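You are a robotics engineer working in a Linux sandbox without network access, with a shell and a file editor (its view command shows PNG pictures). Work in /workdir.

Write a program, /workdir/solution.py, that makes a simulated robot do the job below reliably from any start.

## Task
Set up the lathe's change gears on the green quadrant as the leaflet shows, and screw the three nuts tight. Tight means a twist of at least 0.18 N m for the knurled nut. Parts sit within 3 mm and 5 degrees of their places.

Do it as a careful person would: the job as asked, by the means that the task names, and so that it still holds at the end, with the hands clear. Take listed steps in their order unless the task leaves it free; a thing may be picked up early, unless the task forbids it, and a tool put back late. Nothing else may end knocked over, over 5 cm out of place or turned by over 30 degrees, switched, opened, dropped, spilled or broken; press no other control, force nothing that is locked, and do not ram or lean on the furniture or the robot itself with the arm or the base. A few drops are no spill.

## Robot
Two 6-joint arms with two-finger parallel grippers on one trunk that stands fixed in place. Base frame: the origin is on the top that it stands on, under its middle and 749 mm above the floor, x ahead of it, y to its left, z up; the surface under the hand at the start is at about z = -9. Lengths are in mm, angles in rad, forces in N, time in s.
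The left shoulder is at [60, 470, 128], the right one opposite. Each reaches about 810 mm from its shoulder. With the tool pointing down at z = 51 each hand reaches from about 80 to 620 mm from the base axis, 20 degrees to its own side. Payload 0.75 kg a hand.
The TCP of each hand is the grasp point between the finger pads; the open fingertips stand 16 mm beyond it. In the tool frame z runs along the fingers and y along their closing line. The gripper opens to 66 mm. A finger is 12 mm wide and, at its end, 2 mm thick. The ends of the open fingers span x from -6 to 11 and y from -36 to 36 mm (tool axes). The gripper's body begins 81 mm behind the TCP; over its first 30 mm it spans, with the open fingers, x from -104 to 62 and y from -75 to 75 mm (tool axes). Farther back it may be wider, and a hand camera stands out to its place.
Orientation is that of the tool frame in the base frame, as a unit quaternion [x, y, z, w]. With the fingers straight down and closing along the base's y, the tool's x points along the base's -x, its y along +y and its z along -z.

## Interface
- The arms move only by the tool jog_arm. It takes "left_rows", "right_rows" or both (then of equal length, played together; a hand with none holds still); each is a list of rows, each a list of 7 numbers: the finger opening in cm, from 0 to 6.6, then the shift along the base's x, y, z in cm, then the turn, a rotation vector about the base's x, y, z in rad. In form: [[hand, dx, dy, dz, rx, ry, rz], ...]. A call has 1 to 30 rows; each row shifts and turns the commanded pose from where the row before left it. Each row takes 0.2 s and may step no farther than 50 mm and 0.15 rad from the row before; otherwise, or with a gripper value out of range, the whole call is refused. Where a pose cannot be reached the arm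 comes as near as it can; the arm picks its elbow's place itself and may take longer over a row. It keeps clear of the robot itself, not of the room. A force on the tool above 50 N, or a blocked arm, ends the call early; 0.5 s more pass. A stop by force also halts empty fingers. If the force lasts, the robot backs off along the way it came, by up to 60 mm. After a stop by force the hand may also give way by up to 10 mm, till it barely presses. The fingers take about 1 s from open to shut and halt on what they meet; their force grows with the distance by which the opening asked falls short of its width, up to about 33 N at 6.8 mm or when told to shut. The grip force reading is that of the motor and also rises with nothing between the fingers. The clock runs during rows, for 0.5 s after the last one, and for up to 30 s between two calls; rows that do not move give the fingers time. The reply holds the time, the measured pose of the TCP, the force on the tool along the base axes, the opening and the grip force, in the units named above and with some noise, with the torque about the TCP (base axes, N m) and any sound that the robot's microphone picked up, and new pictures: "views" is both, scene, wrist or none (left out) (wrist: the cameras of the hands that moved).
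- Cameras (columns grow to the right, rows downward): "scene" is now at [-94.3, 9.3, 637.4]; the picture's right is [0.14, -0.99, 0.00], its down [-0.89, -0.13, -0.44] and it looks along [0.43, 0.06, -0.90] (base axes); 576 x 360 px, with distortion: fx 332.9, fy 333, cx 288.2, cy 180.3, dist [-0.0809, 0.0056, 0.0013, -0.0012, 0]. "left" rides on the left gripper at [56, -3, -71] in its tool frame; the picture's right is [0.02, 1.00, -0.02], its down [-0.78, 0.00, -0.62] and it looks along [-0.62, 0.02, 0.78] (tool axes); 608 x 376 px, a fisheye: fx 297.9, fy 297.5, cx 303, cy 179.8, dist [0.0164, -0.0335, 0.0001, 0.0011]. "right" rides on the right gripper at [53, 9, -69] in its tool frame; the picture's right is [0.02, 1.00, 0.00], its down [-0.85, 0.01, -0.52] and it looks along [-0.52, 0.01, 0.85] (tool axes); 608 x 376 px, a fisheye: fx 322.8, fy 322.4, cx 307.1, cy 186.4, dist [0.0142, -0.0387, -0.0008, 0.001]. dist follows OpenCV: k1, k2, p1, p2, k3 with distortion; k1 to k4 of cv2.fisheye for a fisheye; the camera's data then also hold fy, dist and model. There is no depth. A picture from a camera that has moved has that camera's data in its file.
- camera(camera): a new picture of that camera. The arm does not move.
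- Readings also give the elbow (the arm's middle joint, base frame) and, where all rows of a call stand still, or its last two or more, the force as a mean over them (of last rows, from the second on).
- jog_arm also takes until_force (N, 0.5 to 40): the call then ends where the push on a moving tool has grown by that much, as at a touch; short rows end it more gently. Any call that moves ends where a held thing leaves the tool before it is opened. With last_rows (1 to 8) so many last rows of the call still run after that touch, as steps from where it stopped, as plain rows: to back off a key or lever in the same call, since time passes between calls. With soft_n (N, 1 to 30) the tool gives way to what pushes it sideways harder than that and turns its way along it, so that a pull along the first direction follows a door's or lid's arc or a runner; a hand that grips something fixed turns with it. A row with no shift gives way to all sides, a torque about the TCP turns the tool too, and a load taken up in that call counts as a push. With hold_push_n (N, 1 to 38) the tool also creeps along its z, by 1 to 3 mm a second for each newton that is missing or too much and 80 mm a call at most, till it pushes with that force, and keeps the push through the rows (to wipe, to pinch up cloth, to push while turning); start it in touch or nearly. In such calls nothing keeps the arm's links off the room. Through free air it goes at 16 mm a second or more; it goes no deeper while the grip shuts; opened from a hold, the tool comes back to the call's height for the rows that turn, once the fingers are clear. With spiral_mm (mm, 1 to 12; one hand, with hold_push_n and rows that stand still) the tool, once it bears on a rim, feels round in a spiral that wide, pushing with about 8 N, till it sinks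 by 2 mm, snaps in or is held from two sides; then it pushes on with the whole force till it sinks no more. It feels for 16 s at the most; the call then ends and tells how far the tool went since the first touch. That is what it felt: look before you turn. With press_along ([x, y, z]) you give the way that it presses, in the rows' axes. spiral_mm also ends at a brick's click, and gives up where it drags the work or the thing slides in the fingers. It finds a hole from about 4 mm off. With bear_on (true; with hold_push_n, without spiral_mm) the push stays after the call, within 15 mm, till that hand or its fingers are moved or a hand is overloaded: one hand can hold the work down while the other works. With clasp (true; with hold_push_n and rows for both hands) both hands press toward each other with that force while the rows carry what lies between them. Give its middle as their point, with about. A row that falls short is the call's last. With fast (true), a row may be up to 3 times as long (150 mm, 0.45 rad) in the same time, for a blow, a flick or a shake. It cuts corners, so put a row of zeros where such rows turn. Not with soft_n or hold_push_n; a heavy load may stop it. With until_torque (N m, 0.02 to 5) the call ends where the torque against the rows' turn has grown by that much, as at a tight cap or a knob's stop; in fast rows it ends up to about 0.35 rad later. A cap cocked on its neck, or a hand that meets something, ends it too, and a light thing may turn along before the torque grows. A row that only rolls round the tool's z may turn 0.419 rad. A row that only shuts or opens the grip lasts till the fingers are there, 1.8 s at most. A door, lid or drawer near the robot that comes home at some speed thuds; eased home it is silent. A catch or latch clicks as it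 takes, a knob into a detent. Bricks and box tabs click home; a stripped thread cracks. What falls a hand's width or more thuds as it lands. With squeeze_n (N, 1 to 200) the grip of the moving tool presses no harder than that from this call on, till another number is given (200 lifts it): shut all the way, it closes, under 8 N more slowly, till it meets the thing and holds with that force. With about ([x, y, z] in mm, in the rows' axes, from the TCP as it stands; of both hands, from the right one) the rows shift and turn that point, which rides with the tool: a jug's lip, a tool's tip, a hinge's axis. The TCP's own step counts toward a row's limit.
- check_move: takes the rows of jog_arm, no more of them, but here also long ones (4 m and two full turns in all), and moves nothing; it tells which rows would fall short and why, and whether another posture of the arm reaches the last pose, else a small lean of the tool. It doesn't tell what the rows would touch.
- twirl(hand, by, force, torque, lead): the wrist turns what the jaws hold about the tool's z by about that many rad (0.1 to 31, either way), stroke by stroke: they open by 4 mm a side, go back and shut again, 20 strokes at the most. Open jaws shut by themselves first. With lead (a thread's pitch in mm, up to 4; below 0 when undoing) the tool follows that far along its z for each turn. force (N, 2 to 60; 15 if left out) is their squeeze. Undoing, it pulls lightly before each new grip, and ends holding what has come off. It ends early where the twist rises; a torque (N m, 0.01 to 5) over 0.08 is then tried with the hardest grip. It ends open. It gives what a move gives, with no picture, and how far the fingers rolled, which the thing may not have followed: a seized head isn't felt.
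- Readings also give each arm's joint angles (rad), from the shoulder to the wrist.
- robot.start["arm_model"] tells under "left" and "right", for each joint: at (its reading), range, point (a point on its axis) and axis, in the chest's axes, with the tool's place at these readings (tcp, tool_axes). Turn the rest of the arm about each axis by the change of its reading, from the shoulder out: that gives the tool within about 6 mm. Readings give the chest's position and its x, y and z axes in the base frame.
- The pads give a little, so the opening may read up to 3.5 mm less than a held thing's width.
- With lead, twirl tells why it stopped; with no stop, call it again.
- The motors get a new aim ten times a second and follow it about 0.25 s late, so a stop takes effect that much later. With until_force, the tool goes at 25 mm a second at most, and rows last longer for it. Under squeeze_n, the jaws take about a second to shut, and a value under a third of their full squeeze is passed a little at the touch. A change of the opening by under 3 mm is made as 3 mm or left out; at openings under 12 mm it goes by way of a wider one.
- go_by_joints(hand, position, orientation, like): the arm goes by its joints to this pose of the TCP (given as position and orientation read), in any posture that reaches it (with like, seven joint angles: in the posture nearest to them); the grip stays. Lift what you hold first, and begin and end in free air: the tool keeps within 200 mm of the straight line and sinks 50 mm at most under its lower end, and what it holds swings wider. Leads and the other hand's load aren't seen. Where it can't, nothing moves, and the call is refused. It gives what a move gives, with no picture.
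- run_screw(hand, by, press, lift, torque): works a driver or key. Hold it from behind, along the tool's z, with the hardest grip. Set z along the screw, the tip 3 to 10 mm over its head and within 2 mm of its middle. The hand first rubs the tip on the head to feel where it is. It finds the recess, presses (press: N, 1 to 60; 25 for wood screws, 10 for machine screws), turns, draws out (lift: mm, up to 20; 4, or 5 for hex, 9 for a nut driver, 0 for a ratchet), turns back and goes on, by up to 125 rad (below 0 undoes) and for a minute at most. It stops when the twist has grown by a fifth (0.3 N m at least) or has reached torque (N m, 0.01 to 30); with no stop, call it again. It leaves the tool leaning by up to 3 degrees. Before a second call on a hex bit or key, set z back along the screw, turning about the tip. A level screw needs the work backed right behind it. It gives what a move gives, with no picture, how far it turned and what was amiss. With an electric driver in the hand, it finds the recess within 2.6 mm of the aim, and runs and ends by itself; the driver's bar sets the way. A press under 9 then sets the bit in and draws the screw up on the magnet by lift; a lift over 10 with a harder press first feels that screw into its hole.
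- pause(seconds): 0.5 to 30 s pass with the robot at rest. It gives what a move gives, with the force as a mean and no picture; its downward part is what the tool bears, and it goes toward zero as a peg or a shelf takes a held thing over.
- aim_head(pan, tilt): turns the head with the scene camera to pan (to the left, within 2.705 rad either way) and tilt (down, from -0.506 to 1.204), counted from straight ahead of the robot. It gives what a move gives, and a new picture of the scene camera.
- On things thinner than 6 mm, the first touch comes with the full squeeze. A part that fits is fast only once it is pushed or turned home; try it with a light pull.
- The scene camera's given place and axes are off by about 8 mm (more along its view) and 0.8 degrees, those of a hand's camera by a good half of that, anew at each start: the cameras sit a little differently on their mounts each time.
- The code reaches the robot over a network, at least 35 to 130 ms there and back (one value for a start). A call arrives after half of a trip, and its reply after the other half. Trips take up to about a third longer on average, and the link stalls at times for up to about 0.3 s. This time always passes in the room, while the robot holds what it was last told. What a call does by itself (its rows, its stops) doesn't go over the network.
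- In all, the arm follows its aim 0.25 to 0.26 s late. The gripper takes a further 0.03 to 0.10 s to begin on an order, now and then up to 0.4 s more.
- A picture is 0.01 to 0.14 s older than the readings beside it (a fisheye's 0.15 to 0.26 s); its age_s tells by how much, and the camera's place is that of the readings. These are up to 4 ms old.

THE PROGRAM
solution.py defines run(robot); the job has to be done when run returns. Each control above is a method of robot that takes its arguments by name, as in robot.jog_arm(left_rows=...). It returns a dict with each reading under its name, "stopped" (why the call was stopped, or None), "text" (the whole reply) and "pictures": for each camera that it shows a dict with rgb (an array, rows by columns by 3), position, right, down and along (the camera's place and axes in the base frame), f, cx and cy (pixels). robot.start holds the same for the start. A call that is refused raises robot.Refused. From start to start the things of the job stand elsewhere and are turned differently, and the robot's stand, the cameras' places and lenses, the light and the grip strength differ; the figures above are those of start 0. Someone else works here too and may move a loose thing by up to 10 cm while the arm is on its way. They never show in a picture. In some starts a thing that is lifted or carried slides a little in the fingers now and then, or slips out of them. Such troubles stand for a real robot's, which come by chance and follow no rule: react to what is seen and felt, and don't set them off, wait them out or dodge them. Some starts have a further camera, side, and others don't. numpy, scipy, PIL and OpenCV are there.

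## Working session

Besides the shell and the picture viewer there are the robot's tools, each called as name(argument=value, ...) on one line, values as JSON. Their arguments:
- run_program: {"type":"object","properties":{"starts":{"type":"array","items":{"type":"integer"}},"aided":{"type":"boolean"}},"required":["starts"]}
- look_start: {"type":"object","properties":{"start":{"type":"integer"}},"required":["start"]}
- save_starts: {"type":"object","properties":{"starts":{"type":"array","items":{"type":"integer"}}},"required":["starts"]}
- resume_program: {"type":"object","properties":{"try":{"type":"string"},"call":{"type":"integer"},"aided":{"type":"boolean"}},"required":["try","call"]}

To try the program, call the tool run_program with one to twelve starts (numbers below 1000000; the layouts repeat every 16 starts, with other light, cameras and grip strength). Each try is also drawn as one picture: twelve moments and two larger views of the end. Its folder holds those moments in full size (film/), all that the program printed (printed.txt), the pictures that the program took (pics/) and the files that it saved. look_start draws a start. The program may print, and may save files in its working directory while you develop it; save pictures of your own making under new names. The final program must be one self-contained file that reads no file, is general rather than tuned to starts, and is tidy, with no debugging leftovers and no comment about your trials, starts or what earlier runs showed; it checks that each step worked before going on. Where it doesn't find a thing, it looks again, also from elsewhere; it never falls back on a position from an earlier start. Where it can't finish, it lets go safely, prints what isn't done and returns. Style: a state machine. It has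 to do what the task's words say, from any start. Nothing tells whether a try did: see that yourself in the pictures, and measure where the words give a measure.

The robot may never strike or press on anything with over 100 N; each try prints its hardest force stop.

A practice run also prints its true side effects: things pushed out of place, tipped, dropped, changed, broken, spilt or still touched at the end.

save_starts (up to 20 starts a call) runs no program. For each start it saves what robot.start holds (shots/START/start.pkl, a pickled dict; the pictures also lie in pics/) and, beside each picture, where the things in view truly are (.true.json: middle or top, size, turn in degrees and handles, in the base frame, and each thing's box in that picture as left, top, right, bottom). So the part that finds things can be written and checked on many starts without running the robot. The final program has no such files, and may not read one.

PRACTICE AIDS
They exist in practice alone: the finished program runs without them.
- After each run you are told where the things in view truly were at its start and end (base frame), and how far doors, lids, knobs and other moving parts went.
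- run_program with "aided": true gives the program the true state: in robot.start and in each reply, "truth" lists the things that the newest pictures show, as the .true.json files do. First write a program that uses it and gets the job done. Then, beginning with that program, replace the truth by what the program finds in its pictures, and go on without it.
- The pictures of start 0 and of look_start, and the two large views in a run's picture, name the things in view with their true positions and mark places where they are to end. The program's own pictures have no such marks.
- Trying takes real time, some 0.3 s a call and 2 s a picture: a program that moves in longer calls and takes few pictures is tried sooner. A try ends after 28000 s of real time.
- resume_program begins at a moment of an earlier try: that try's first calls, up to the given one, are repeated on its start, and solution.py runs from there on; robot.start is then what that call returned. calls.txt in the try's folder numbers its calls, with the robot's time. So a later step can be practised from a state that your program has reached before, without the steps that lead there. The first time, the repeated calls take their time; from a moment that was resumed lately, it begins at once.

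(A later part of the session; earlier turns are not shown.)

```bash
cd /workdir && cat src/k_job.py | head -520
```

```text
# ---------------------------------------------------------------- the job

class Step(NamedTuple):
    """A part, its stud counted from the middle one, its height over the plate, and the gear it meshes with."""
    kind: Kind
    stud: int
    level: float
    mate: Kind = None

    def __str__(self):
        return f"{self.kind.name} on the {('first', 'middle', 'last')[self.stud + 1]} stud"


# The leaflet's steps. The first stud is the one by the red dot.
LEAFLET = (Step(BUSH, -1, 0), Step(BUSH, 0, 0), Step(BUSH, 1, 0),
           Step(IRON, 0, 4), Step(STEEL, -1, 4, IRON), Step(COLLAR, 1, 4),
           Step(BRASS, 0, 14), Step(FIBRE, 1, 14, BRASS), Step(COLLAR, -1, 14),
           Step(BAR, 0, 24), Step(NUT, -1, 32), Step(NUT, 0, 32), Step(NUT, 1, 32))
# The twist that a nut needs, and what the wrist's own friction may add to its reading.
TIGHT, WRIST_FRICTION = 0.18, 0.07
# How many setbacks and regrips one step may take.
PATIENCE = 12

# Views that calibrate an arm, as for the left one: the point looked at (None for the quadrant),
# the hand's yaw from the arm's direction, the camera's distance, and the hand's pitch and roll.
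CALIBRATION_VIEWS = (((330, 260), -0.5, 260, 0.1, 0.2), ((240, 220), 1.1, 250, 0.3, 0),
                     ((140, 200), 0.1, 240, -0.15, -0.25), ((250, 170), -1.4, 230, 0.3, 0),
                     (None, -1.1, 200, 0, 0.25), (None, -0.4, 175, 0, 0), (None, 0, 220, -0.3, 0),
                     (None, 0.3, 180, 0.15, -0.3), (None, 1.1, 185, 0, 0), ((270, 130), 2.2, 230, 0.2, 0))


class State(Enum):
    PREPARE = "prepare"
    CALIBRATE = "calibrate"
    SURVEY = "survey"
    SEARCH = "search"
    APPROACH = "approach"
    GRASP = "grasp"
    SET_DOWN = "set_down"
    CARRY = "carry"
    THREAD = "thread"
    SCREW = "screw"
    PRESS = "press"
    INSPECT = "inspect"
    RECOVER = "recover"
    FINISH = "finish"


class Job:
    """The state machine. Each state is a method that returns the next state or raises a Setback.
    One arm works at a time while the other is parked."""

    def __init__(self, robot):
        self.robot = robot
        self.arms = [Arm(robot, hand) for hand in ("left", "right")]
        self.steps, self.fitted = list(LEAFLET), {}
        self.bench, self.scene_pose, self.quadrant, self.room = -5.0, None, None, None
        self.arm, self.part, self.grip = self.arms[0], None, None
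        self.begin_step()

    def begin_step(self):
        self.setbacks, self.regrips, self.tried = 0, 0, []
        self.on_stud, self.felt_home, self.released_at = False, False, 0.0

    def run(self):
        state = State.PREPARE
        while state and self.setbacks < PATIENCE + 6:
            say(self, state)  #D
            try:
                state = getattr(self, state.value)()
            except (Setback, self.robot.Refused, ValueError, cv2.error) as trouble:
                if not isinstance(trouble, Setback): print(__import__("traceback").format_exc())  #D
                print(f"Setback in {state.value}: {trouble}")
                self.setbacks += 1
                state = State.RECOVER if self.setbacks < PATIENCE + 3 else State.FINISH
        for step in self.steps:
            print(f"Not done: {step}")

    @property
    def step(self):
        return self.steps[0]

    @property
    def scale(self):
        return self.quadrant.scale

    @property
    def target(self):
        return self.quadrant.point(self.step.stud, self.step.level)

    @property
    def exhausted(self):
        return self.setbacks + self.regrips >= PATIENCE

    @property
    def leeway(self):
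        """How far above its seat a part may be felt and count as home: more once it has withstood further tries."""
        return min(2.5 + 0.5 * self.setbacks, 4)

    def height_of(self, level):
        """How far a level on the stud lies above the present step's seat."""
        return (level - self.step.level) * self.scale

    # ---- moving about

    def park(self):
        arm = self.arm
        pose = frame(DOWN, [280, 470 * arm.side, 260])
        if length(arm.pose[:3, 3] - pose[:3, 3]) > 45:
            if self.room:
                self.room.rise(arm)
            arm.go(*(self.room and self.room.route(arm, pose) or [arm.solve(pose)]))
            arm.anchor()

    def use(self, arm):
        if arm is not self.arm:
            self.park()
            self.arm = arm

    def travel(self, options):
        """Takes a hand to above the best of these options and returns its pose."""
        options = sorted(options, key=lambda option: option.cost)
        self.use(options[0].arm if options else self.arm)
        option, aims = self.room.choose(options)
        self.use(option.arm)
        self.arm.go(*aims)
        return option.pose

    # ---- getting to know the bench

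    def scene(self):
        shot = Shot(self.robot.camera(camera="scene")["pictures"]["scene"])
        if self.scene_pose is not None:
            shot.pose = self.scene_pose
        return shot

    def viewpoint(self, arm, point, turn, distance):
        """The hand's pose, so turned, from which its camera has a point in free view."""
        sight = arm.mount[:3, 3] + distance * np.array([-0.37, 0, 0.93])
        return self.room.above(frame(turn, point - turn @ sight + 6 * UP))

    def calibration_view(self, point, yaw, distance, pitch, roll):
        arm, out = self.arm, self.arm.outward(point)
        pose = self.viewpoint(arm, point, facing(out + yaw * arm.side, pitch, roll * arm.side), distance)
        poses = [shifted(pose, -back * spokes(way))
                 for back in range(0, 120, 15) for way in (out, 0, np.pi)[:3 if back else 1]]
        clear = self.room.clearance(poses, arm.opening)
        return self.view(Option(rank, arm, pose) for rank, pose in enumerate(poses) if clear[rank] > 20)

    def close_view(self, point):
        """A picture from aslant: seen from straight above, a part hides which way up it is."""
        liked = -0.25 * (self.setbacks % 2)
        options = (Option(2 * abs(pitch - liked), arm, self.viewpoint(arm, point, facing(yaw, pitch), 215))
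                   for arm in self.arms for yaw in turn_of(8) + self.setbacks for pitch in (-0.05, -0.25, -0.5))
        return self.view(self.room.priced(options, Arm.OPEN, margin=20))

    def view(self, options):
        """A picture from the best of these options, or None if no hand can get to any."""
        try:
            self.travel(options)
        except NoWay:
            return None
        return self.arm.look()

    def prepare(self):
        for self.arm in self.arms:
            self.park()
        self.robot.aim_head(pan=0, tilt=1.15)
        return State.CALIBRATE

    def calibrate(self):
        """Finds the arms' and cameras' errors, the bench's height and the quadrant."""
        scene, shots, close = self.scene(), [], []
        overview = Overview(scene, self.bench)
        near = overview.greenest() + 24 * UP
        self.room = Room(overview, Spot(near, 100, None))
        for arm in self.arms:
            self.use(arm)
            for place, yaw, *rest in CALIBRATION_VIEWS:
                point = np.array([place[0], place[1] * arm.side, 0.0]) if place else near + 10 * UP
                shot = self.calibration_view(point, yaw + 0.3 * np.sin(2 * self.setbacks), *rest)
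                shots += [shot] if shot else []
                close += [shot] if shot and not place else []
        self.park()
        dump("cal", scene, shots)  #D
        calibration = Calibration(self.arms, scene, shots, self.bench)
        agreed = calibration.solve()
        print("  agreed", agreed, "bench %.1f" % calibration.bench)  #D
        for arm in self.arms:
            if sum(shot.arm is arm and count >= 8 for shot, count in zip(shots, agreed)) < 5:
                raise Setback(f"the {arm.hand} hand's pictures do not agree")
        self.bench, self.scene_pose = calibration.bench, scene.pose
        self.quadrant = Quadrant(close, Overview(scene, self.bench).greenest(), self.bench)
        print("  quadrant", self.quadrant.pose[:3, 3], "%.3f %.3f" % (self.quadrant.yaw, self.scale))  #D
        return State.SURVEY

    def survey(self):
        """Sees from the head what now lies where."""
        self.park()
        overview = Overview(self.scene(), self.bench)
        self.room = Room(overview, self.quadrant, overview.spots(self.quadrant))
        return State.FINISH if self.exhausted else State.SEARCH

    # ---- fetching a part

    def fitters(self):
        """The arms that can work at the present stud, each with how awkward that is for it."""
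        stretches = {arm: arm.stretch(self.target) for arm in self.arms}
        limit = max(555, min(stretches.values()))
        return {arm: ((stretch - 470) / 100) ** 2 for arm, stretch in stretches.items() if stretch <= limit}

    def tries_at(self, place):
        return [pose for pose in self.tried if length(pose[:2, 3] - place[:2]) < 20]

    def promise(self, spot):
        """Ranks a spot: low if it looks like the next part and lies handy for it."""
        unlike = spot.unlike(self.step.kind, self.scale)
        handy = min(abs(arm.stretch(spot.place) - 390) for arm in self.fitters())
        rival = unlike - min(spot.unlike(kind, self.scale) for kind in KINDS)
        remote = max(length(spot.place[:2] - (200, 0)) - 450, 0) / 60
        return max(unlike, 2.3) + min(rival, 1) + min(handy / 250, 0.8) + remote + 0.5 * len(self.tries_at(spot.place))

    def search(self):
        """Looks closely at the likeliest spots, then all over the bench, till it sees the next part."""
        for arm in self.arms:
            arm.opening = Arm.OPEN
        spots = sorted(self.room.spots, key=self.promise)
        places = [spot.place for spot in spots] + list(Chart((10, -490), (560, 500), self.bench, 122).places)
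        while places:
            place = places.pop(0)
            shot = self.close_view(place)
            if not shot:
                continue
            places = [other for other in places if length(other - place) > 60]
            for spot in [*spots, *Overview(shot, self.bench, place).spots(self.quadrant)]:
                part = spot.identify(shot, self.scale) if length(spot.place - place) < 100 else None
                if spot.place is place: keep("far", shot, part or Part(self.step.kind, self.scale, place), place[:2], "unlike %.1f" % spot.unlike(self.step.kind, self.scale), part and part.finds)  #D
                if part and part.kind is self.step.kind:
                    self.part = part
                    self.room.spots = [other for other in spots if spot.distance(other.place) > 2]
                    return State.APPROACH
        self.regrips += 3
        raise Setback(f"no {self.step.kind.name} is to be seen")

    def approach(self):
        """Brings a hand over the part and looks once more, in case it has been moved."""
        part, fitters = self.part, self.fitters()
        opening = min(part.kind.grip * self.scale + 18, Arm.OPEN)
        options = []
        for arm in self.arms:
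            arm.opening = opening
            for cost, pose in part.holds():
                again = sum(1.5 + np.cos(yaw_of(pose) - yaw_of(other)) for other in self.tries_at(pose[:3, 3]))
                options.append(Option(max(cost, fitters.get(arm, 3)) + again, arm, pose))
        self.tried.append(part.pose)
        self.tried[-1] = goal = self.travel(self.room.priced(options, opening, margin=-min(self.setbacks, 4)))
        self.arm.reach(shifted(goal, 42 * UP))
        place, yaw, shot = part.place, part.yaw, self.arm.look()
        sure = part.follow(shot, 8)
        keep("seen", shot, part, "%s sure %.2f" % (self.arm.hand, sure), part.place - place)  #D
        if sure < 0.33:
            raise Setback(f"the {part.kind.name} is no longer there")
        turn = part.yaw - yaw if part.kind is BAR or part.tilt else 0
        self.grip = inverse(flat_frame(*part.place, turn) @ shifted(goal, -place)) @ part.pose
        return State.GRASP

    def holding(self):
        """Whether the fingers are shut on the part. One that has fallen over may also be held by its rim."""
        if self.arm.opening:
            return False
        widths = np.array([self.part.kind.grip, 2 * self.part.kind.radius][:2 if self.part.tilt else 1])
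        return np.abs(self.arm.width + 1 - widths * self.scale).min() < 2.5

    def grasp(self):
        arm, part = self.arm, self.part
        goal = part.pose @ inverse(self.grip)
        arm.settle(shifted(goal, (26 if part.tilt else part.height + 6) * UP), (1.2, 4, 0.02))
        arm.settle(goal, (0.8, 0.8, 0.012))
        arm.spread(0)
        if not self.holding():
            raise Setback(f"the fingers did not shut on the {part.kind.name}")
        across = arm.pose[:3, 1] * (1, 1, 0)
        part.pose = expected = shifted(part.pose, across * ((arm.pose[:3, 3] - part.place) @ across))
        shot = arm.look()
        sure = part.follow(shot, 3)
        keep("shut", shot, part, "w %.1f sure %.2f" % (arm.width - part.kind.grip * self.scale, sure), difference(part.pose, expected)[:3] @ arm.pose[:3, :3])  #D
        if sure < 0.33:
            part.pose = expected
        square = length(self.grip[:2, 3]) < 5 and self.grip[2, 2] < -0.999
        self.grip = inverse(arm.pose) @ part.pose
        self.room.rise(arm)
        return State.CARRY if square and arm in self.fitters() else State.SET_DOWN

    def set_down(self):
        """Puts the part, as upright as it will go, where an arm that reaches the stud can take it squarely."""
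        arm, room, part = self.arm, self.room, self.part
        places = Chart((130, -300), (400, 301), self.bench, 15).places
        spare = np.minimum(room.distance(places + 5 * UP) - part.kind.radius * self.scale,
                           room.distance(places + 150 * UP) - 45)
        stretch = np.min([fitter.stretch(places) for fitter in self.fitters()], axis=0)
        costs = np.maximum(45 - spare, 0) / 8 + length(places - arm.pose[:3, 3]) / 400
        costs += sum(((value - 430) / 130) ** 4 for value in (stretch, arm.stretch(places)))
        tilt = max(np.arccos(np.clip(-self.grip[2, 2], -1, 1)) - Part.LEAN, 0)
        hand = inverse(self.grip @ flat_frame(0, 0, 0, bearing(self.grip[2])))
        options = (Option(costs[k], arm, part.resting(places[k], yaw, tilt) @ hand)
                   for k in [k for k in np.argsort(costs) if spare[k] > 10][:36:3] for yaw in turn_of(12) + self.setbacks)
        goal = self.travel(room.priced(options, arm.width + 16))
        arm.reach(shifted(goal, 25 * UP))
        arm.settle(shifted(goal, 12 * UP), (2, 3, 0.015))
        height = arm.lower(goal, 7, -1.5)
        print("  put", goal[:2, 3], "%.1f" % height, arm.force)  #D
        arm.release(16)
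        self.regrips += 1
        return State.SURVEY

    # ---- fitting it

    def carry(self):
        """Brings the part over its stud and sees whether it has slid in the fingers."""
        arm, part = self.arm, self.part
        out = arm.outward(self.target)
        yaws = [out + 2.2] if part.kind is NUT else [self.quadrant.yaw, self.quadrant.yaw + np.pi]
        goal = self.travel(Option(abs(wrapped(yaw - out)), arm, self.seat(yaw) @ inverse(self.grip)) for yaw in yaws)
        arm.settle(shifted(goal, (self.height_of(Quadrant.STUD) + 14) * UP), (2, 3, 0.02))
        if not self.holding():
            raise Setback(f"the {part.kind.name} is no longer in the hand")
        shot = arm.look()
        part.pose = arm.pose @ self.grip
        sure = part.follow(shot, 6)
        grip = inverse(arm.pose) @ part.pose
        keep("hover", shot, part, "sure %.2f" % sure, (difference(grip, self.grip) * S6)[[0, 1, 5]], "stretch %.0f" % arm.stretch(self.target))  #D
        if length(grip[:3, 3] - self.grip[:3, 3]) > 1.5 + 0.3 * self.regrips and (sure > 0.35 or self.regrips < 3):
            self.room.rise(arm)
            return State.SET_DOWN
        if part.kind.teeth and sure > 0.55:
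            self.grip = grip
        return State.THREAD

    def seat(self, hand_yaw):
        """The part's pose on its stud with the hand turned about so: along the studs, or tooth in gap."""
        kind, mate = self.step.kind, self.fitted.get(self.step.mate)
        yaw = hand_yaw - yaw_of(inverse(self.grip))
        if kind is BAR:
            yaw += wrapped(self.quadrant.yaw - yaw, np.pi)
        elif mate:
            toward = bearing(self.target - mate.place)
            meshing = toward + np.pi + (np.pi - mate.kind.teeth * (mate.yaw - toward)) / kind.teeth
            yaw += wrapped(meshing - yaw, 2 * np.pi / kind.teeth)
        return flat_frame(*self.target, yaw)

    def entered(self):
        """Whether the part in the hand is so far on that it can be let go."""
        kind = self.step.kind
        height = (self.arm.pose @ self.grip)[2, 3] - self.target[2]
        if kind.push_fit:
            return height < self.height_of(BUSH.height) - 1.8
        return height < (12.3 * self.scale if kind is NUT else self.leeway)

    def thread(self):
        """Lowers the part over its stud, rocking it wherever it catches."""
        arm, kind = self.arm, self.step.kind
        self.part.pose = self.seat(yaw_of(arm.pose))
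        goal = self.part.pose @ inverse(self.grip)
        push, floor = (15, self.height_of(BUSH.height) - 7) if kind.push_fit else (8, -3)
        arm.settle(shifted(goal, (self.height_of(Quadrant.STUD) + 4) * UP))
        self.on_stud = True
        self.released_at = arm.lower(goal, push, floor)
        print("  lowered %.1f" % self.released_at, difference(goal, arm.pose)[:2], arm.force)  #D
        for sway in (0, 0.012, 0.024, 0.036):
            if not self.entered():
                arm.wiggle(sway, 0.03 if kind is BAR else 0.1)
                self.released_at = arm.lower(goal, push, floor)
                print("  wiggled %.1f" % self.released_at, difference(goal, arm.pose)[:2], arm.force)  #D
        if not self.entered():
            raise Setback(f"the {kind.name} does not go on")
        if kind is NUT:
            return State.SCREW
        arm.release(10)
        return State.INSPECT if kind is BUSH else State.PRESS

    def over_stud(self, height, pad=2.5):
        """The hand's pose, turned as it is, with its fingertips that far above the step's seat."""
        turn = facing(yaw_of(self.arm.pose))
        return frame(turn, self.target + (height + 16) * UP - pad * turn[:, 0])

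    def stroke(self, pad):
        """Turns the nut as far as the wrist goes; returns the greatest twist that it withstood.
        It creeps once the nut resists, since fingers that slip on it also walk off it."""
        arm, twists, walked, withstood = self.arm, [], 0.0, 0.0
        while withstood < 0.32 and len(twists) < 13 and walked < 5 and arm.spin * arm.joints[5] < (2.8 if twists else 2.3):
            goal = self.over_stud(7 * self.scale, pad)
            push = 5 if arm.pose[2, 3] > goal[2, 3] - 2 and not twists else 0
            arm.steer(goal, push, 0.1 * push, 0.045 if twists else 0.35)
            twist = arm.reply[f"{arm.hand}_ft_torque"][2] - np.cross(self.target - arm.pose[:3, 3], arm.force)[2] / 1000
            walked = length(difference(self.over_stud(0, pad), arm.pose)[:2])
            if twists or twist > TIGHT or walked > 3:
                twists.append(twist)
            if len(twists) >= 3:
                withstood = max(withstood, np.mean(twists[-3:]))
        print("  stroke", difference(goal, arm.pose)[:3], arm.force, "%.2f" % withstood, np.int32(100 * np.array(twists)))  #D
        return withstood

    def screw(self):
        arm, tips = self.arm, 7 * self.scale
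        for _ in range(20):
            pad = 0 if self.holding() else 2.5
            if pad:
                arm.reach(self.over_stud(tips + 21))
                arm.correct(roll=-2.6 - arm.spin * arm.joints[5])
                arm.settle(self.over_stud(tips + 19), (1.5, 3, 0.02))
                arm.settle(self.over_stud(tips), (0.8, 1, 0.012))
                arm.spread(0)
            if not self.holding():
                self.on_stud = arm.width > 14
                raise Setback("the fingers do not find the nut on its stud")
            twist = self.stroke(pad)
            arm.release(10)
            if twist >= TIGHT + WRIST_FRICTION:
                self.released_at = 0.0
                return State.PRESS
        raise Setback("the nut does not get tight")

    def press(self):
        """Pushes the part home with the fingertips, and feels how high it then stands."""
        arm, kind = self.arm, self.step.kind
        push = (43 if self.setbacks else 38) if kind.push_fit else 8
        top = self.over_stud(self.part.height)
        arm.settle(shifted(top, (self.released_at + 6) * UP), (1.5, 2, 0.02))
        arm.spread({NUT: 13, BAR: 14, COLLAR: 18.4}.get(kind, 21) * self.scale)
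        arm.settle(shifted(top, (self.released_at + 4) * UP), (0.6, 2, 0.012))
        height = arm.lower(top, push)
        for roll in (0.15, -0.25):
            if height > 2.2 and kind.push_fit:
                print("  stalled %.1f" % height)  #D
                arm.wiggle(0, roll)
                height = arm.lower(top, push)
        print("  pressed %.1f" % height, difference(top, arm.pose)[:2], arm.force)  #D
        arm.relax()
        if height > self.leeway:
            raise Setback(f"the {kind.name} is not home")
        self.felt_home = height > -3
        return State.INSPECT

    def inspect(self):
        """Sees that the part has stayed in its place, and how a gear's teeth stand."""
        arm, part, seat = self.arm, self.part, self.part.pose
        self.room.rise(arm)
        for _ in range(3):
            shot = arm.look()
            sure = part.locate(shot, 2)
            keep("after", shot, part, "sure %.2f" % sure, part.pose[:3, 3] - self.target)  #D
            seen = sure > 0.33 and length(part.pose[:3, 3] - self.target) < 3
            part.pose = part.pose if seen else seat
            if seen or self.felt_home:
                self.fitted[self.steps.pop(0).kind] = part
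                self.begin_step()
                return State.SURVEY if self.steps else State.FINISH
            arm.correct(roll=-0.5 * arm.spin * np.sign(arm.joints[5]))
        self.on_stud = False
        raise Setback(f"the {part.kind.name} is not on its stud")

    # ---- when something has gone wrong, and the end

    def recover(self):
        """Gets the hand clear and goes on from where the part now is: in the hand, on the stud or loose."""
        arm = self.arm
        if self.holding() and not (self.on_stud and self.entered()):
            self.on_stud = False
            arm.relax()
        elif arm.opening == 0:
            arm.release(max(self.step.kind.grip * self.scale - arm.width, 0) + 10)
        if self.room:
            self.room.rise(arm)
        arm.anchor()
        if self.holding():
            return State.SET_DOWN
        if self.exhausted or not self.steps:
            return State.FINISH
        if not self.on_stud:
            return State.SURVEY if self.quadrant else State.PREPARE
        self.released_at = self.height_of(BUSH.height)
        if self.step.kind is NUT:
            arm.spread(NUT.grip * self.scale + 10)
            return State.SCREW
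        return State.INSPECT if self.step.kind is BUSH else State.PRESS

    def finish(self):
        arm = self.arm
        if arm.opening == 0:
            arm.lower(at_height(arm.pose, self.bench + 22), 7)
            arm.release(16)
        self.park()


def run(robot):
    return develop(robot)  #D
    Job(robot).run()
```

```bash
cd /workdir && cat src/d_arm.py && cat sub.py && cat rep.sh && cat ends.py
```

```text
# ---------------------------------------------------------------- moving an arm

class Arm(ArmModel):
    """Moves one arm. Its aim, the commanded joint angles, runs ahead of the soft joints."""

    OPEN = 66.0
    # How far the aim has to lead each joint before friction lets it move.
    SLACK = np.array([0.004, 0.009, 0.004, 0.001, 0.001, 0.003])
    STIFFNESS = np.array([68, 175, 220, 45, 70, 10]) * 1000.0
    # Feedback on the hand's shifts and turns, counted along the arm, across it and upward.
    GAIN = np.array([0.55, 0.55, 0.55, 0.35, 0.35, 0.6])
    NEGLIGIBLE = np.array([0.15, 0.5, 0.4, 0.006, 0.003, 0.005])

    def __init__(self, robot, hand):
        super().__init__(robot.start, hand)
        self.robot, self.hand, self.opening = robot, hand, self.OPEN
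        self.note(robot.start)
        self.aim = self.joints
        self.way = np.zeros(6)

    def note(self, reply):
        """Takes in a reply; the finely read position sharpens the rounded joint angles."""
        joints = np.array(reply[f"{self.hand}_joint angles"])[self.MOVING]
        slope, miss = self.jacobian(joints)[:3], reply[f"{self.hand}_position"] - self.read_pose(joints)[:3, 3]
        self.joints = joints + slope.T @ np.linalg.solve(slope @ slope.T + 3000 * np.eye(3), miss)
        self.width = reply[f"{self.hand}_gripper_width"]
        self.force = np.array(reply.get(f"{self.hand}_mean force", reply[f"{self.hand}_force"]))
        self.reply = reply
        return reply

    @property
    def pose(self):
        return self.true_pose(self.joints)

    def rows(self, poses):
        steps = [difference(b, a) / (10, 10, 10, 1, 1, 1) for a, b in zip([self.read_pose(self.aim), *poses], poses)]
        return {f"{self.hand}_rows": [[self.opening / 10, *map(float, step)] for step in steps]}

    def path(self, aims, pace, pose_at=None):
        """Poses on straight lines from aim to aim, easing in and out."""
        pose_at, poses = pose_at or self.read_pose, []
        for first, last in zip([self.aim, *aims], aims):
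            start, end = (pose_at(aim)[:3, 3] for aim in (first, last))
            count = int(max(length(end - start), 250 * np.abs(last - first)[[0, 3, 4, 5]].sum()) / pace) + 1
            for share in (1 - np.cos(np.linspace(0, np.pi, count + 1)[1:])) / 2:
                poses.append(frame(pose_at(first + share * (last - first))[:3, :3], start + share * (end - start)))
        return poses

    def allowed(self, aims):
        """Whether the robot would follow these aims without meeting itself."""
        return "would fall short" not in self.robot.check_move(**self.rows(self.path(aims, 220)[:30]))["text"]

    def play(self, *aims, rest=0, pace=20, **options):
        """Leads the aim through these joint angles, then stands still for some rows."""
        aim = aims[-1] if aims else self.aim
        (name, rows), = self.rows(self.path(aims, pace) + [self.read_pose(aim)] * rest).items()
        self.aim = aim
        while rows:
            batch, rows = rows[:30], rows[30:]
            reply = self.note(self.robot.jog_arm(**{name: batch}, **({} if rows else options)))
            trace(self)  #D
            if reply["stopped"] or any("out of reach" in key for key in reply):
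                self.aim = self.joints
                raise Setback(f"the {self.hand} arm was stopped: {reply['stopped'] or 'out of reach'}")
        return reply

    def anchor(self):
        """Makes the aim known again by giving it outright. The hand has to be in free air."""
        pose = self.read_pose(self.joints)
        self.aim = self.joints
        self.note(self.robot.go_by_joints(hand=self.hand, position=pose[:3, 3].tolist(),
                                          orientation=Rotation.from_matrix(pose[:3, :3]).as_quat().tolist()))

    def go(self, *aims):
        """Moves through these joint angles without feedback."""
        self.way = np.sign(aims[-1] - [self.joints, *aims][-2])
        self.play(*aims)

    def lead(self, step, pace=10, creep=0.0):
        """Changes the aim so that the joints move by this much. The last of a roll may be crept through."""
        way = np.where(np.abs(step) > 0.0008, np.sign(step), self.way)
        aim, self.way = self.aim + step + (way - self.way) * self.SLACK * (not self.touching), way
        shares = (1, 0.67, 0.33, 0) if creep else (0,)
        self.play(*(aim - share * creep * np.eye(6)[5] for share in shares), pace=pace)

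    def reach(self, goal):
        """Goes straight to a pose nearby."""
        joints = self.solve(goal, self.joints)
        if joints is None:
            raise Setback(f"the {self.hand} arm cannot reach there")
        self.lead(joints - self.joints, pace=12)

    def correct(self, move=np.zeros(6), relief=np.zeros(3), roll=0.0):
        """Moves the hand a little, takes some of the force off it, and rolls it about its axis."""
        slope = self.jacobian(self.joints + self.errors[:6])
        step = np.linalg.solve(slope, move) + slope[:3].T @ relief / self.STIFFNESS
        step /= max(np.abs(step).max() / 0.15, 1)
        step[5] += self.spin * roll
        self.lead(step, 20 if roll else 10, self.spin * np.clip(roll, 0, 0.03))

    @property
    def touching(self):
        return self.force[2] > 4.5

    def steer(self, goal, push=None, sink=1.5, roll=0.0):
        """One step of feedback toward a pose. With push, the hand sinks instead of keeping the
        pose's height, and once it touches it presses straight down with that force."""
        axes = np.kron(np.eye(2), rot(self.outward(goal[:3, 3]) * UP))
        miss, relief = difference(goal, self.pose) @ axes, np.zeros(3)
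        move = axes @ (miss * (np.abs(miss) > self.NEGLIGIBLE) * self.GAIN)
        if push is not None:
            if self.touching or roll:
                relief[:2] = 0.4 * unit(self.force[:2]) * np.clip(length(self.force[:2]) - 4, 0, 12 if roll else 6)
            move[2] = -np.clip(0.3 * (push - self.force[2]), 0, 0.7) if self.touching else -sink
            relief[2] = np.clip(0.5 * (self.force[2] - push), -3, 10) * self.touching
        self.correct(move, relief, roll)

    def settle(self, goal, within=(0.6, 1.2, 0.012), steps=14):
        """Steers till the hand is near a pose: sideways, in height and in its turn."""
        for _ in range(steps):
            miss = difference(goal, self.pose)
            if np.less([length(miss[:2]), abs(miss[2]), length(miss[3:])], within).all():
                return True
            if self.force[2] > 16 or length(self.force) > 28:
                raise Setback(f"the {self.hand} hand met something")
            self.steer(goal)
        return False

    def lower(self, goal, push, floor=-4.0):
        """Sinks toward a pose till something bears the push; returns the height left above the pose."""
        still = 0
        for _ in range(90):
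            before = self.pose[2, 3]
            self.steer(goal, push)
            height = self.pose[2, 3] - goal[2, 3]
            still = 0 if before - self.pose[2, 3] > 0.25 else still + (self.force[2] > push - 2.5)
            if still >= 3 or height < floor:
                break
        return height

    def relax(self):
        for _ in range(4):
            if self.touching:
                self.correct(relief=0.85 * self.force)

    def wiggle(self, sway, roll):
        """Rocks the wrist round a small spiral while it twists to and fro."""
        beats = np.arange(1, 19)
        radius = sway * np.minimum(beats / 8, 1) * (beats < 18)
        steps = np.zeros((len(beats), 6))
        steps[:, 3:5] = radius[:, None] * spokes(beats * np.pi / 4)[:, :2]
        steps[:, 5] = roll * np.sin(beats * np.pi / 3)
        self.play(*(self.aim + steps), pace=45)

    def spread(self, opening):
        self.opening = float(np.clip(opening, 0, self.OPEN))
        self.play(rest=3)

    def release(self, by):
        self.relax()
        self.spread(self.width + by)

    def look(self):
        return Shot(self.play(rest=1, views="wrist")["pictures"][self.hand], self)


def sub(name,*pairs):
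    import glob
    p,=glob.glob(f'/workdir/src/{name}*') or [f'/workdir/{name}']; t=open(p).read()
    for a,b in zip(pairs[::2],pairs[1::2]):
        if isinstance(a,tuple):
            i=t.index(a[0]); j=t.index(a[1],i) if a[1] else len(t); t=t[:i]+b+t[j:]
        else:
            assert t.count(a)==1,(t.count(a),a); t=t.replace(a,b)
    open(p,'w').write(t)
#!/bin/sh
for d in /workdir/runs/$1_start*; do echo "== $(basename $d) | $(grep -hE 'stroke' $d/log.txt | grep -v '0\.00 \[\]' | sed -E 's/.*\] ([0-9.]+) \[.*/\1/' | tr '\n' ' ') | $(grep -hoE 'pressed [-0-9.]+' $d/log.txt | cut -d' ' -f2 | tr '\n' ' ') | puts $(grep -c ' put ' $d/log.txt)"; grep -hE "Setback|wigg|stalled|Not done|HEARD|Error" $d/log.txt | sed -e 's/; the commanded pose.*//' -e 's/arm was stopped: stopped in row//' | cut -c1-150; done
import sys,glob,cv2,numpy as np,re
from mont import mont
ims=[];lab=[]
for r in sys.argv[1:]:
  for d in sorted(glob.glob(f'runs/{r}*')):
    fs=sorted([f for f in glob.glob(d+'/pics/*.png') if re.search('left|right',f)],key=lambda f:int(f.split('/')[-1].split('_')[0]))
    ims.append(cv2.imread(fs[-1])[:300,110:500]); lab.append(d.split('/')[-1])
    f=cv2.imread(d+'/film.png')[600:,:640]; ims.append(cv2.resize(f[40:240,190:450],(390,300),interpolation=cv2.INTER_CUBIC)); lab.append('end')
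mont(ims,'view/a.png',4,1.0,False,lab)
```

```bash
cd /workdir && cat src/a_geometry.py src/i_bench.py src/j_room.py
```

```text
from enum import Enum
from functools import cached_property
from typing import NamedTuple

import cv2
import numpy as np
from scipy.ndimage import gaussian_filter1d, map_coordinates
from scipy.spatial.transform import Rotation

# ---------------------------------------------------------------- geometry

UP = np.array([0.0, 0.0, 1.0])
DOWN = np.diag([-1.0, 1.0, -1.0])


def rot(vector):
    return cv2.Rodrigues(np.asarray(vector, float))[0]


def rotvec(matrix):
    return Rotation.from_matrix(matrix).as_rotvec()


def frame(turn=np.eye(3), place=(0, 0, 0)):
    pose = np.eye(4)
    pose[:3, :3] = turn
    pose[:3, 3] = place
    return pose


def flat_frame(x, y, z, yaw):
    return frame(rot([0, 0, yaw]), [x, y, z])


def axes_frame(axes, place):
    u, _, v = np.linalg.svd(np.array(axes, float).T)
    return frame(u @ v, place)


def inverse(pose):
    return frame(pose[:3, :3].T, -pose[:3, :3].T @ pose[:3, 3])


def carry(pose, points):
    return np.asarray(points) @ pose[:3, :3].T + pose[:3, 3]


def shifted(pose, by):
    return frame(pose[:3, :3], pose[:3, 3] + by)


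def at_height(pose, z):
    return shifted(pose, (z - pose[2, 3]) * UP)


def difference(goal, pose):
    """Shift and turn, in base axes, that take pose to goal."""
    return np.r_[goal[:3, 3] - pose[:3, 3], rotvec(goal[:3, :3] @ pose[:3, :3].T)]


def nudged(pose, by):
    return frame(rot(by[3:]) @ pose[:3, :3], pose[:3, 3] + by[:3])


def facing(yaw, pitch=0.0, roll=0.0):
    """Fingers down, with the hand's camera looking toward yaw."""
    return rot([0, 0, yaw]) @ rot([0, pitch, 0]) @ rot([roll, 0, 0]) @ DOWN


def bearing(vector):
    return float(np.arctan2(vector[1], vector[0]))


def yaw_of(pose):
    return bearing(pose[:3, 1]) - np.pi / 2


def wrapped(angle, period=2 * np.pi):
    return (angle + period / 2) % period - period / 2


def length(vectors):
    return np.linalg.norm(vectors, axis=-1)


def unit(vectors):
    return vectors / np.maximum(length(vectors), 1e-9)[..., None]


def spokes(angles):
    angles = np.asarray(angles, float)
    return np.stack([np.cos(angles), np.sin(angles), np.zeros_like(angles)], -1)


def turn_of(count):
    return np.arange(count) * 2 * np.pi / count


def blurred(image, sigma):
    return cv2.GaussianBlur(image, (0, 0), sigma)


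def disc(radius):
    return cv2.getStructuringElement(cv2.MORPH_ELLIPSE, (2 * radius + 1, 2 * radius + 1))


def peak_offset(three):
    """Where a parabola through three samples peaks, counted from the middle one."""
    before, middle, after = three
    return np.clip(0.5 * (before - after) / np.minimum(before - 2 * middle + after, -1e-9), -1, 1)


class Setback(Exception):
    """A step did not work out; the state machine decides how to go on."""


class NoWay(Setback):
    """No hand has room to get where it should."""


# ---------------------------------------------------------------- what lies on the bench

def box_distance(points, pose, half, top):
    """How far points lie outside an upright box."""
    local = np.abs(carry(inverse(pose), points)[..., :2]) - half
    return outside(np.concatenate([local, points[..., 2:] - top], -1))


def drum_distance(points, centre, radius, top):
    return outside(np.stack([length(points[..., :2] - centre[:2]) - radius, points[..., 2] - top], -1))


def outside(gaps):
    return length(np.maximum(gaps, 0)) + np.minimum(gaps.max(-1), 0)


def robot_distance(points):
    """How far points lie from the robot's own mast, and from its arms' pedestals and foot plates."""
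    points = np.where([False, True, False], np.abs(points), points)
    leaned = points + np.maximum(points[..., 2:] - 100, 0) * (0.3, 0, 0)
    drums = (((0, 0), 58, 48), ((0, 0), 46, 72), ((0, 0), 36, 108),
             ((60, 470), 70, 82), ((60, 470), 50, 170), ((-50, 470), 65, 60))
    return np.min([drum_distance(leaned, (0, 0), 24, 700), box_distance(points, frame(place=(15, 470, 0)), (153, 118), 14),
                   *(drum_distance(points, *drum) for drum in drums)], axis=0)


class Spot(NamedTuple):
    """Something that lies on the bench: a round patch, or one drawn out by span to both sides."""
    place: np.ndarray
    radius: float
    colour: np.ndarray
    span: float = 0.0
    yaw: float = 0.0

    def unlike(self, kind, scale):
        """By how many standard deviations this differs from a part of that kind."""
        size = (self.radius + self.span) / scale - kind.radius - 1.2
        return length(np.r_[size / 1.3, (self.colour - kind.colour) / (0.08, 0.17, 0.25)])

    def identify(self, shot, scale):
        """The part, standing or fallen over, that a close and slanting picture shows here, or None."""
        finds = []
        for kind in (kind for kind in KINDS if (kind is BAR) == bool(self.span)):
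            unlike = self.unlike(kind, scale)
            for tilt in (0, *FALLEN.get(kind, ())) if unlike < 5 else (0,):
                turns = np.linspace(-0.1, 0.1, 5) if self.span else turn_of(24 if 0 < tilt < 3 else 1)
                part = Part(kind, scale, self.place, self.yaw, tilt)
                sure = part.locate(shot, 9, turns) - min(part.off_colour(shot), 0.2)
                part.sure = sure  #D
                finds.append((sure - 0.03 * np.clip(unlike - 3, 0, 6) - 0.06 * bool(tilt), part))
        sure, part = max(finds, key=lambda find: find[0])
        part.finds = " ".join("%s%.0f:%.2f" % (p.kind.name[:2], p.tilt, u) for u, p in finds if u > sure - 0.25)  #D
        return part if sure > 0.42 else None

    def distance(self, points):
        way = spokes(self.yaw)
        along = np.clip((points - self.place) @ way, -self.span, self.span)
        tall = self.radius < 17 and not self.span
        return drum_distance(points - along[..., None] * way, self.place, self.radius,
                             self.place[2] + (26 if tall else 12))


class Overview:
    """One picture of the bench, seen from above and sorted into wood, large things and loose ones."""

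    def __init__(self, shot, bench, around=None):
        self.bench, self.whole = bench, around is None
        corners = ((-160, -640), (800, 640)) if self.whole else (around[:2] - 150, around[:2] + 150)
        self.chart = Chart(*corners, bench + 6, 2)
        drawn, known = self.chart.draw(shot, np.dstack([shot.hues(1.2 if shot.arm else 0.6), shot.colours[..., 3]]))
        self.hues, self.known = drawn[..., :3], known & (drawn[..., 3] == 0)
        self.odd, strange = self.against_wood((240, 0), (300, 480)) if self.whole else self.against_wood(around[:2], 150)
        strange, self.plainly = strange.astype(np.float32), (strange > 5) & self.known
        solid = (strange > np.clip(0.45 * cv2.dilate(cv2.blur(strange, (7, 7)), disc(5)), 3.8, 13)) & self.known
        self.solid = cv2.morphologyEx(solid.astype(np.uint8), cv2.MORPH_CLOSE, disc(1))
        _, gaps, sizes, _ = cv2.connectedComponentsWithStats(1 - self.solid, connectivity=4)
        self.solid[sizes[gaps, cv2.CC_STAT_AREA] < 130] = 1

    def against_wood(self, centre, half):
        """How each cell's colour differs from the wood's in that zone, and by how many standard deviations."""
        x, y = np.moveaxis(np.clip((self.chart.points[..., :2] - centre) / half, -1.1, 1.1), -1, 0)
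        terms = np.dstack([x ** 0, x, y, x * x, x * y, y * y])
        zone = (np.abs(x) < 1) & (np.abs(y) < 1) & self.known
        middle = zone & (np.abs(x) < 0.7) & (np.abs(y) < 0.7)
        off = (np.abs(self.hues - np.median(self.hues[middle], axis=0)) / (0.06, 0.1, 0.3)).max(-1)
        wood = middle & (off <= max(np.percentile(off[middle], 20), 1))
        for _ in range(5):
            odd = self.hues - terms @ np.linalg.lstsq(terms[wood], self.hues[wood], rcond=None)[0]
            scatter = np.cov(odd[wood].T) + np.diag([0.006, 0.008, 0.05]) ** 2
            strange = length(odd @ np.linalg.cholesky(np.linalg.inv(scatter)))
            wood = zone & (strange < 2.8)
        return odd, strange + 6 * np.maximum(odd[..., 2] - 0.1, 0)

    def greenest(self):
        """The middle of the broadest greenish patch in front of the robot."""
        ahead = (np.abs(self.chart.points[..., :2] - (265, 0)) < (165, 320)).all(-1)
        return self.chart.places[blurred(np.clip(-self.odd[..., 0], 0, 0.15) * self.solid * ahead, 16).argmax()]

    def large(self, quadrant):
        """The leaflet, boxes, and whatever lies beyond the bench's edges."""
        solid = (self.solid | self.plainly) * (quadrant.distance(self.chart.points) > 10)
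        cores = cv2.morphologyEx(np.pad(solid, 50, "edge"), cv2.MORPH_OPEN, disc(21))[50:-50, 50:-50]
        return cv2.dilate(cores, disc(9)) & cv2.morphologyEx(solid, cv2.MORPH_OPEN, disc(4))

    def top(self):
        """The bench's top, with all that stands on it."""
        wood = cv2.morphologyEx((1 - self.solid) * self.known, cv2.MORPH_OPEN, disc(12))
        _, patches, sizes, _ = cv2.connectedComponentsWithStats(wood)
        cells = np.argwhere(patches == 1 + sizes[1:, cv2.CC_STAT_AREA].argmax())[:, ::-1]
        return cv2.fillConvexPoly(0 * wood, cv2.convexHull(np.ascontiguousarray(cells, np.int32)), 1)

    def long_spot(self, loose, scale):
        """The patch that has the tie bar's shape, if there is one."""
        around, finds = Chart((-74, -74), (75, 75), 0, self.chart.step).points, []
        for yaw in np.arange(0, np.pi, 0.05):
            gap = Spot(np.zeros(3), 11 * scale, None, 45 * scale, yaw).distance(around)
            inner, ring = gap < 0, np.abs(gap - 7) < 3
            score = cv2.filter2D(loose, cv2.CV_32F, inner / inner.sum() - ring / ring.sum())
            finds.append((*cv2.minMaxLoc(score)[1::2], yaw))
        score, cell, yaw = max(finds)
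        if score < 0.58:
            return None
        return Spot(np.r_[self.chart.place(cell)[:2], self.bench], 12 * scale, np.array(BAR.colour), 45 * scale, yaw)

    def spots(self, quadrant):
        points = self.chart.points
        usable = (np.abs(points[..., :2] - (270, 0)) < (360, 600)).all(-1) & (self.large(quadrant) == 0)
        usable &= self.top() > 0 if self.whole else True
        loose = self.solid * (usable & (robot_distance(points) > 2) & (quadrant.distance(points) > 2))
        bar = self.long_spot(loose, quadrant.scale)
        found = [bar] if bar else []
        if bar:
            loose[bar.distance(points) < 5] = 0
        while True:
            depth = blurred(cv2.distanceTransform(loose, cv2.DIST_L2, cv2.DIST_MASK_PRECISE), 0.8)
            _, radius, _, cell = cv2.minMaxLoc(depth)
            if radius < 2.6:
                return found
            patch = cv2.circle(0 * loose, cell, int(1.3 * radius + 3.5), 1, -1) & loose > 0
            loose[patch] = 0
            found.append(Spot(np.r_[points[patch].mean(0)[:2], self.bench],
                              self.chart.step * np.sqrt(patch.sum() / np.pi), self.odd[patch].mean(0)))


# ---------------------------------------------------------------- keeping clear of things

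def hand_balls(opening):
    """Balls that enclose the hand with some room to spare: x, y, z in tool axes, and radius."""
    finger = [(0, 1.5, 13, 5), (6, 1.5, 13, 5), (-2, 4, 2, 7), (8, 4, 2, 7), (4, 7, -14, 15),
              (3, 10, -32, 22), (-14, 16, -56, 24), (14, 16, -56, 24)]
    body = [(0, 58, -92, 34), (0, 20, -92, 36), (56, 0, -82, 24), (-85, 12, -116, 38),
            (-45, 0, -120, 33), (0, 0, -140, 50), (0, 0, -195, 55)]
    half = np.vstack([np.add(finger, (0, opening / 2, 0, 0)), body])
    return np.vstack([half, half * (1, -1, 1, 1)])


class Option(NamedTuple):
    """A pose that a hand might take."""
    cost: float
    arm: Arm
    pose: np.ndarray


class Room:
    """Plans moves through free air from what an overview shows."""

    CRUISE = 135
    HUBS = ((260, 200), (190, 150), (320, 280))

    def __init__(self, overview, quadrant, spots=()):
        self.chart, self.bench = overview.chart, overview.bench
        self.quadrant, self.spots = quadrant, list(spots)
        ahead, top = self.chart.points[..., 0], overview.top()
        self.gaps = []
        for mask in (overview.large(quadrant) * top * (ahead > 200), (1 - top) * (ahead > 450)):
            inside, around = (np.minimum(cv2.distanceTransform(side, cv2.DIST_L2, 5), 500) for side in (mask, 1 - mask))
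            self.gaps.append((around - inside) * self.chart.step)

    def gap(self, gaps, points, slant=(0, 0)):
        """How far beside a patch of the bench points lie when they are let down to it at that slant."""
        cells = (points[..., :2] - (points[..., 2:] - self.bench) * slant - self.chart.low) / self.chart.step
        return map_coordinates(gaps, [cells[..., 1], cells[..., 0]], order=1, mode="nearest")

    def distance(self, points):
        """How far points lie from everything. Large things count as boxes and as boards that lean
        away from the robot, and the bench's far edges as walls."""
        (large, beyond), height = self.gaps, points[..., 2] - self.bench
        boxes = outside(np.stack([self.gap(large, points), height - 55], -1))
        boards = [np.maximum(0.85 * self.gap(large, points, (0.58, side)), height - 300) for side in (-0.2, 0.2)]
        things = [thing.distance(points) for thing in (self.quadrant, *self.spots)]
        return np.min([boxes, *boards, self.gap(beyond, points), robot_distance(points), *things], axis=0)

    def clearance(self, poses, opening):
        balls = hand_balls(opening)
        points = np.array([carry(pose, balls[:, :3]) for pose in poses])
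        return (self.distance(points) - balls[:, 3]).min(-1)

    def above(self, pose):
        return at_height(pose, max(pose[2, 3], self.bench + self.CRUISE))

    def priced(self, options, opening, margin=0):
        """Those options to which the hand can come straight down, dearer by how awkward they are."""
        options = list(options)
        clear = [self.clearance([shifted(option.pose, lift * UP) for option in options], opening) - margin
                 for lift in (0, 20, 50, 110) if options]
        for option, *room in zip(options, *clear):
            arm, wrist = option.arm, carry(option.pose, -200 * UP)
            turn = wrapped(yaw_of(option.pose) - arm.outward(wrist) - 0.3 * arm.side)
            if min(room) > 0 and 170 < arm.stretch(wrist) < 580:
                cost = max(14 - min(room), 0) / 7 + 0.15 * abs(turn) + ((arm.stretch(wrist) - 400) / 170) ** 4
                yield option._replace(cost=option.cost + cost)

    def route(self, arm, goal):
        """The roomiest aims that lead over everything to above a pose, or None."""
        first, last, routes = arm.true_pose(arm.aim), self.above(goal), []
        hubs = [(x, y * arm.side, max(min(first[2, 3], last[2, 3]), self.bench + self.CRUISE)) for x, y in self.HUBS]
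        for way in [[], *([frame(first[:3, :3], hub), frame(last[:3, :3], hub)] for hub in hubs)]:
            aims = [arm.solve(pose) for pose in (*way, last)]
            if any(aim is None for aim in aims):
                continue
            poses = arm.path(aims, 20, arm.true_pose)
            wrists = np.array([carry(pose, -200 * UP) for pose in poses])
            clear = np.minimum(self.clearance(poses, arm.opening), arm.stretch(wrists) - 190)
            routes.append((clear.min() - min(clear[0], clear[-1], 25), aims))
            if routes[-1][0] > -2:
                break
        loss, aims = max(routes, key=lambda route: route[0], default=(-np.inf, None))
        return aims if loss > -12 else None

    def choose(self, options):
        """The first option that its arm can reach with some play, and the aims that lead above it."""
        for option in options[:150]:
            arm, pose = option.arm, option.pose
            aim = arm.solve(pose)
            aims = None if aim is None or aim[4] < Arm.LEAST_WRIST else self.route(arm, pose)
            if aims:
                play = [arm.solve(shifted(pose, by + lift * UP), aim) for lift in (35, 0) for by in 11 * spokes(turn_of(4))]
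                if all(aim is not None for aim in play) and arm.allowed(aims + play):
                    return option, aims
        raise NoWay("no hand can get there")

    def rise(self, arm):
        """Lifts a hand straight up to where it travels, drawing it in if the arm is too short for that."""
        if arm.pose[2, 3] < self.bench + self.CRUISE - 15:
            goal = self.above(arm.pose)
            short = arm.solve(goal, arm.joints) is None
            arm.reach(shifted(goal, -30 * short * spokes(arm.outward(goal[:3, 3]))))
```

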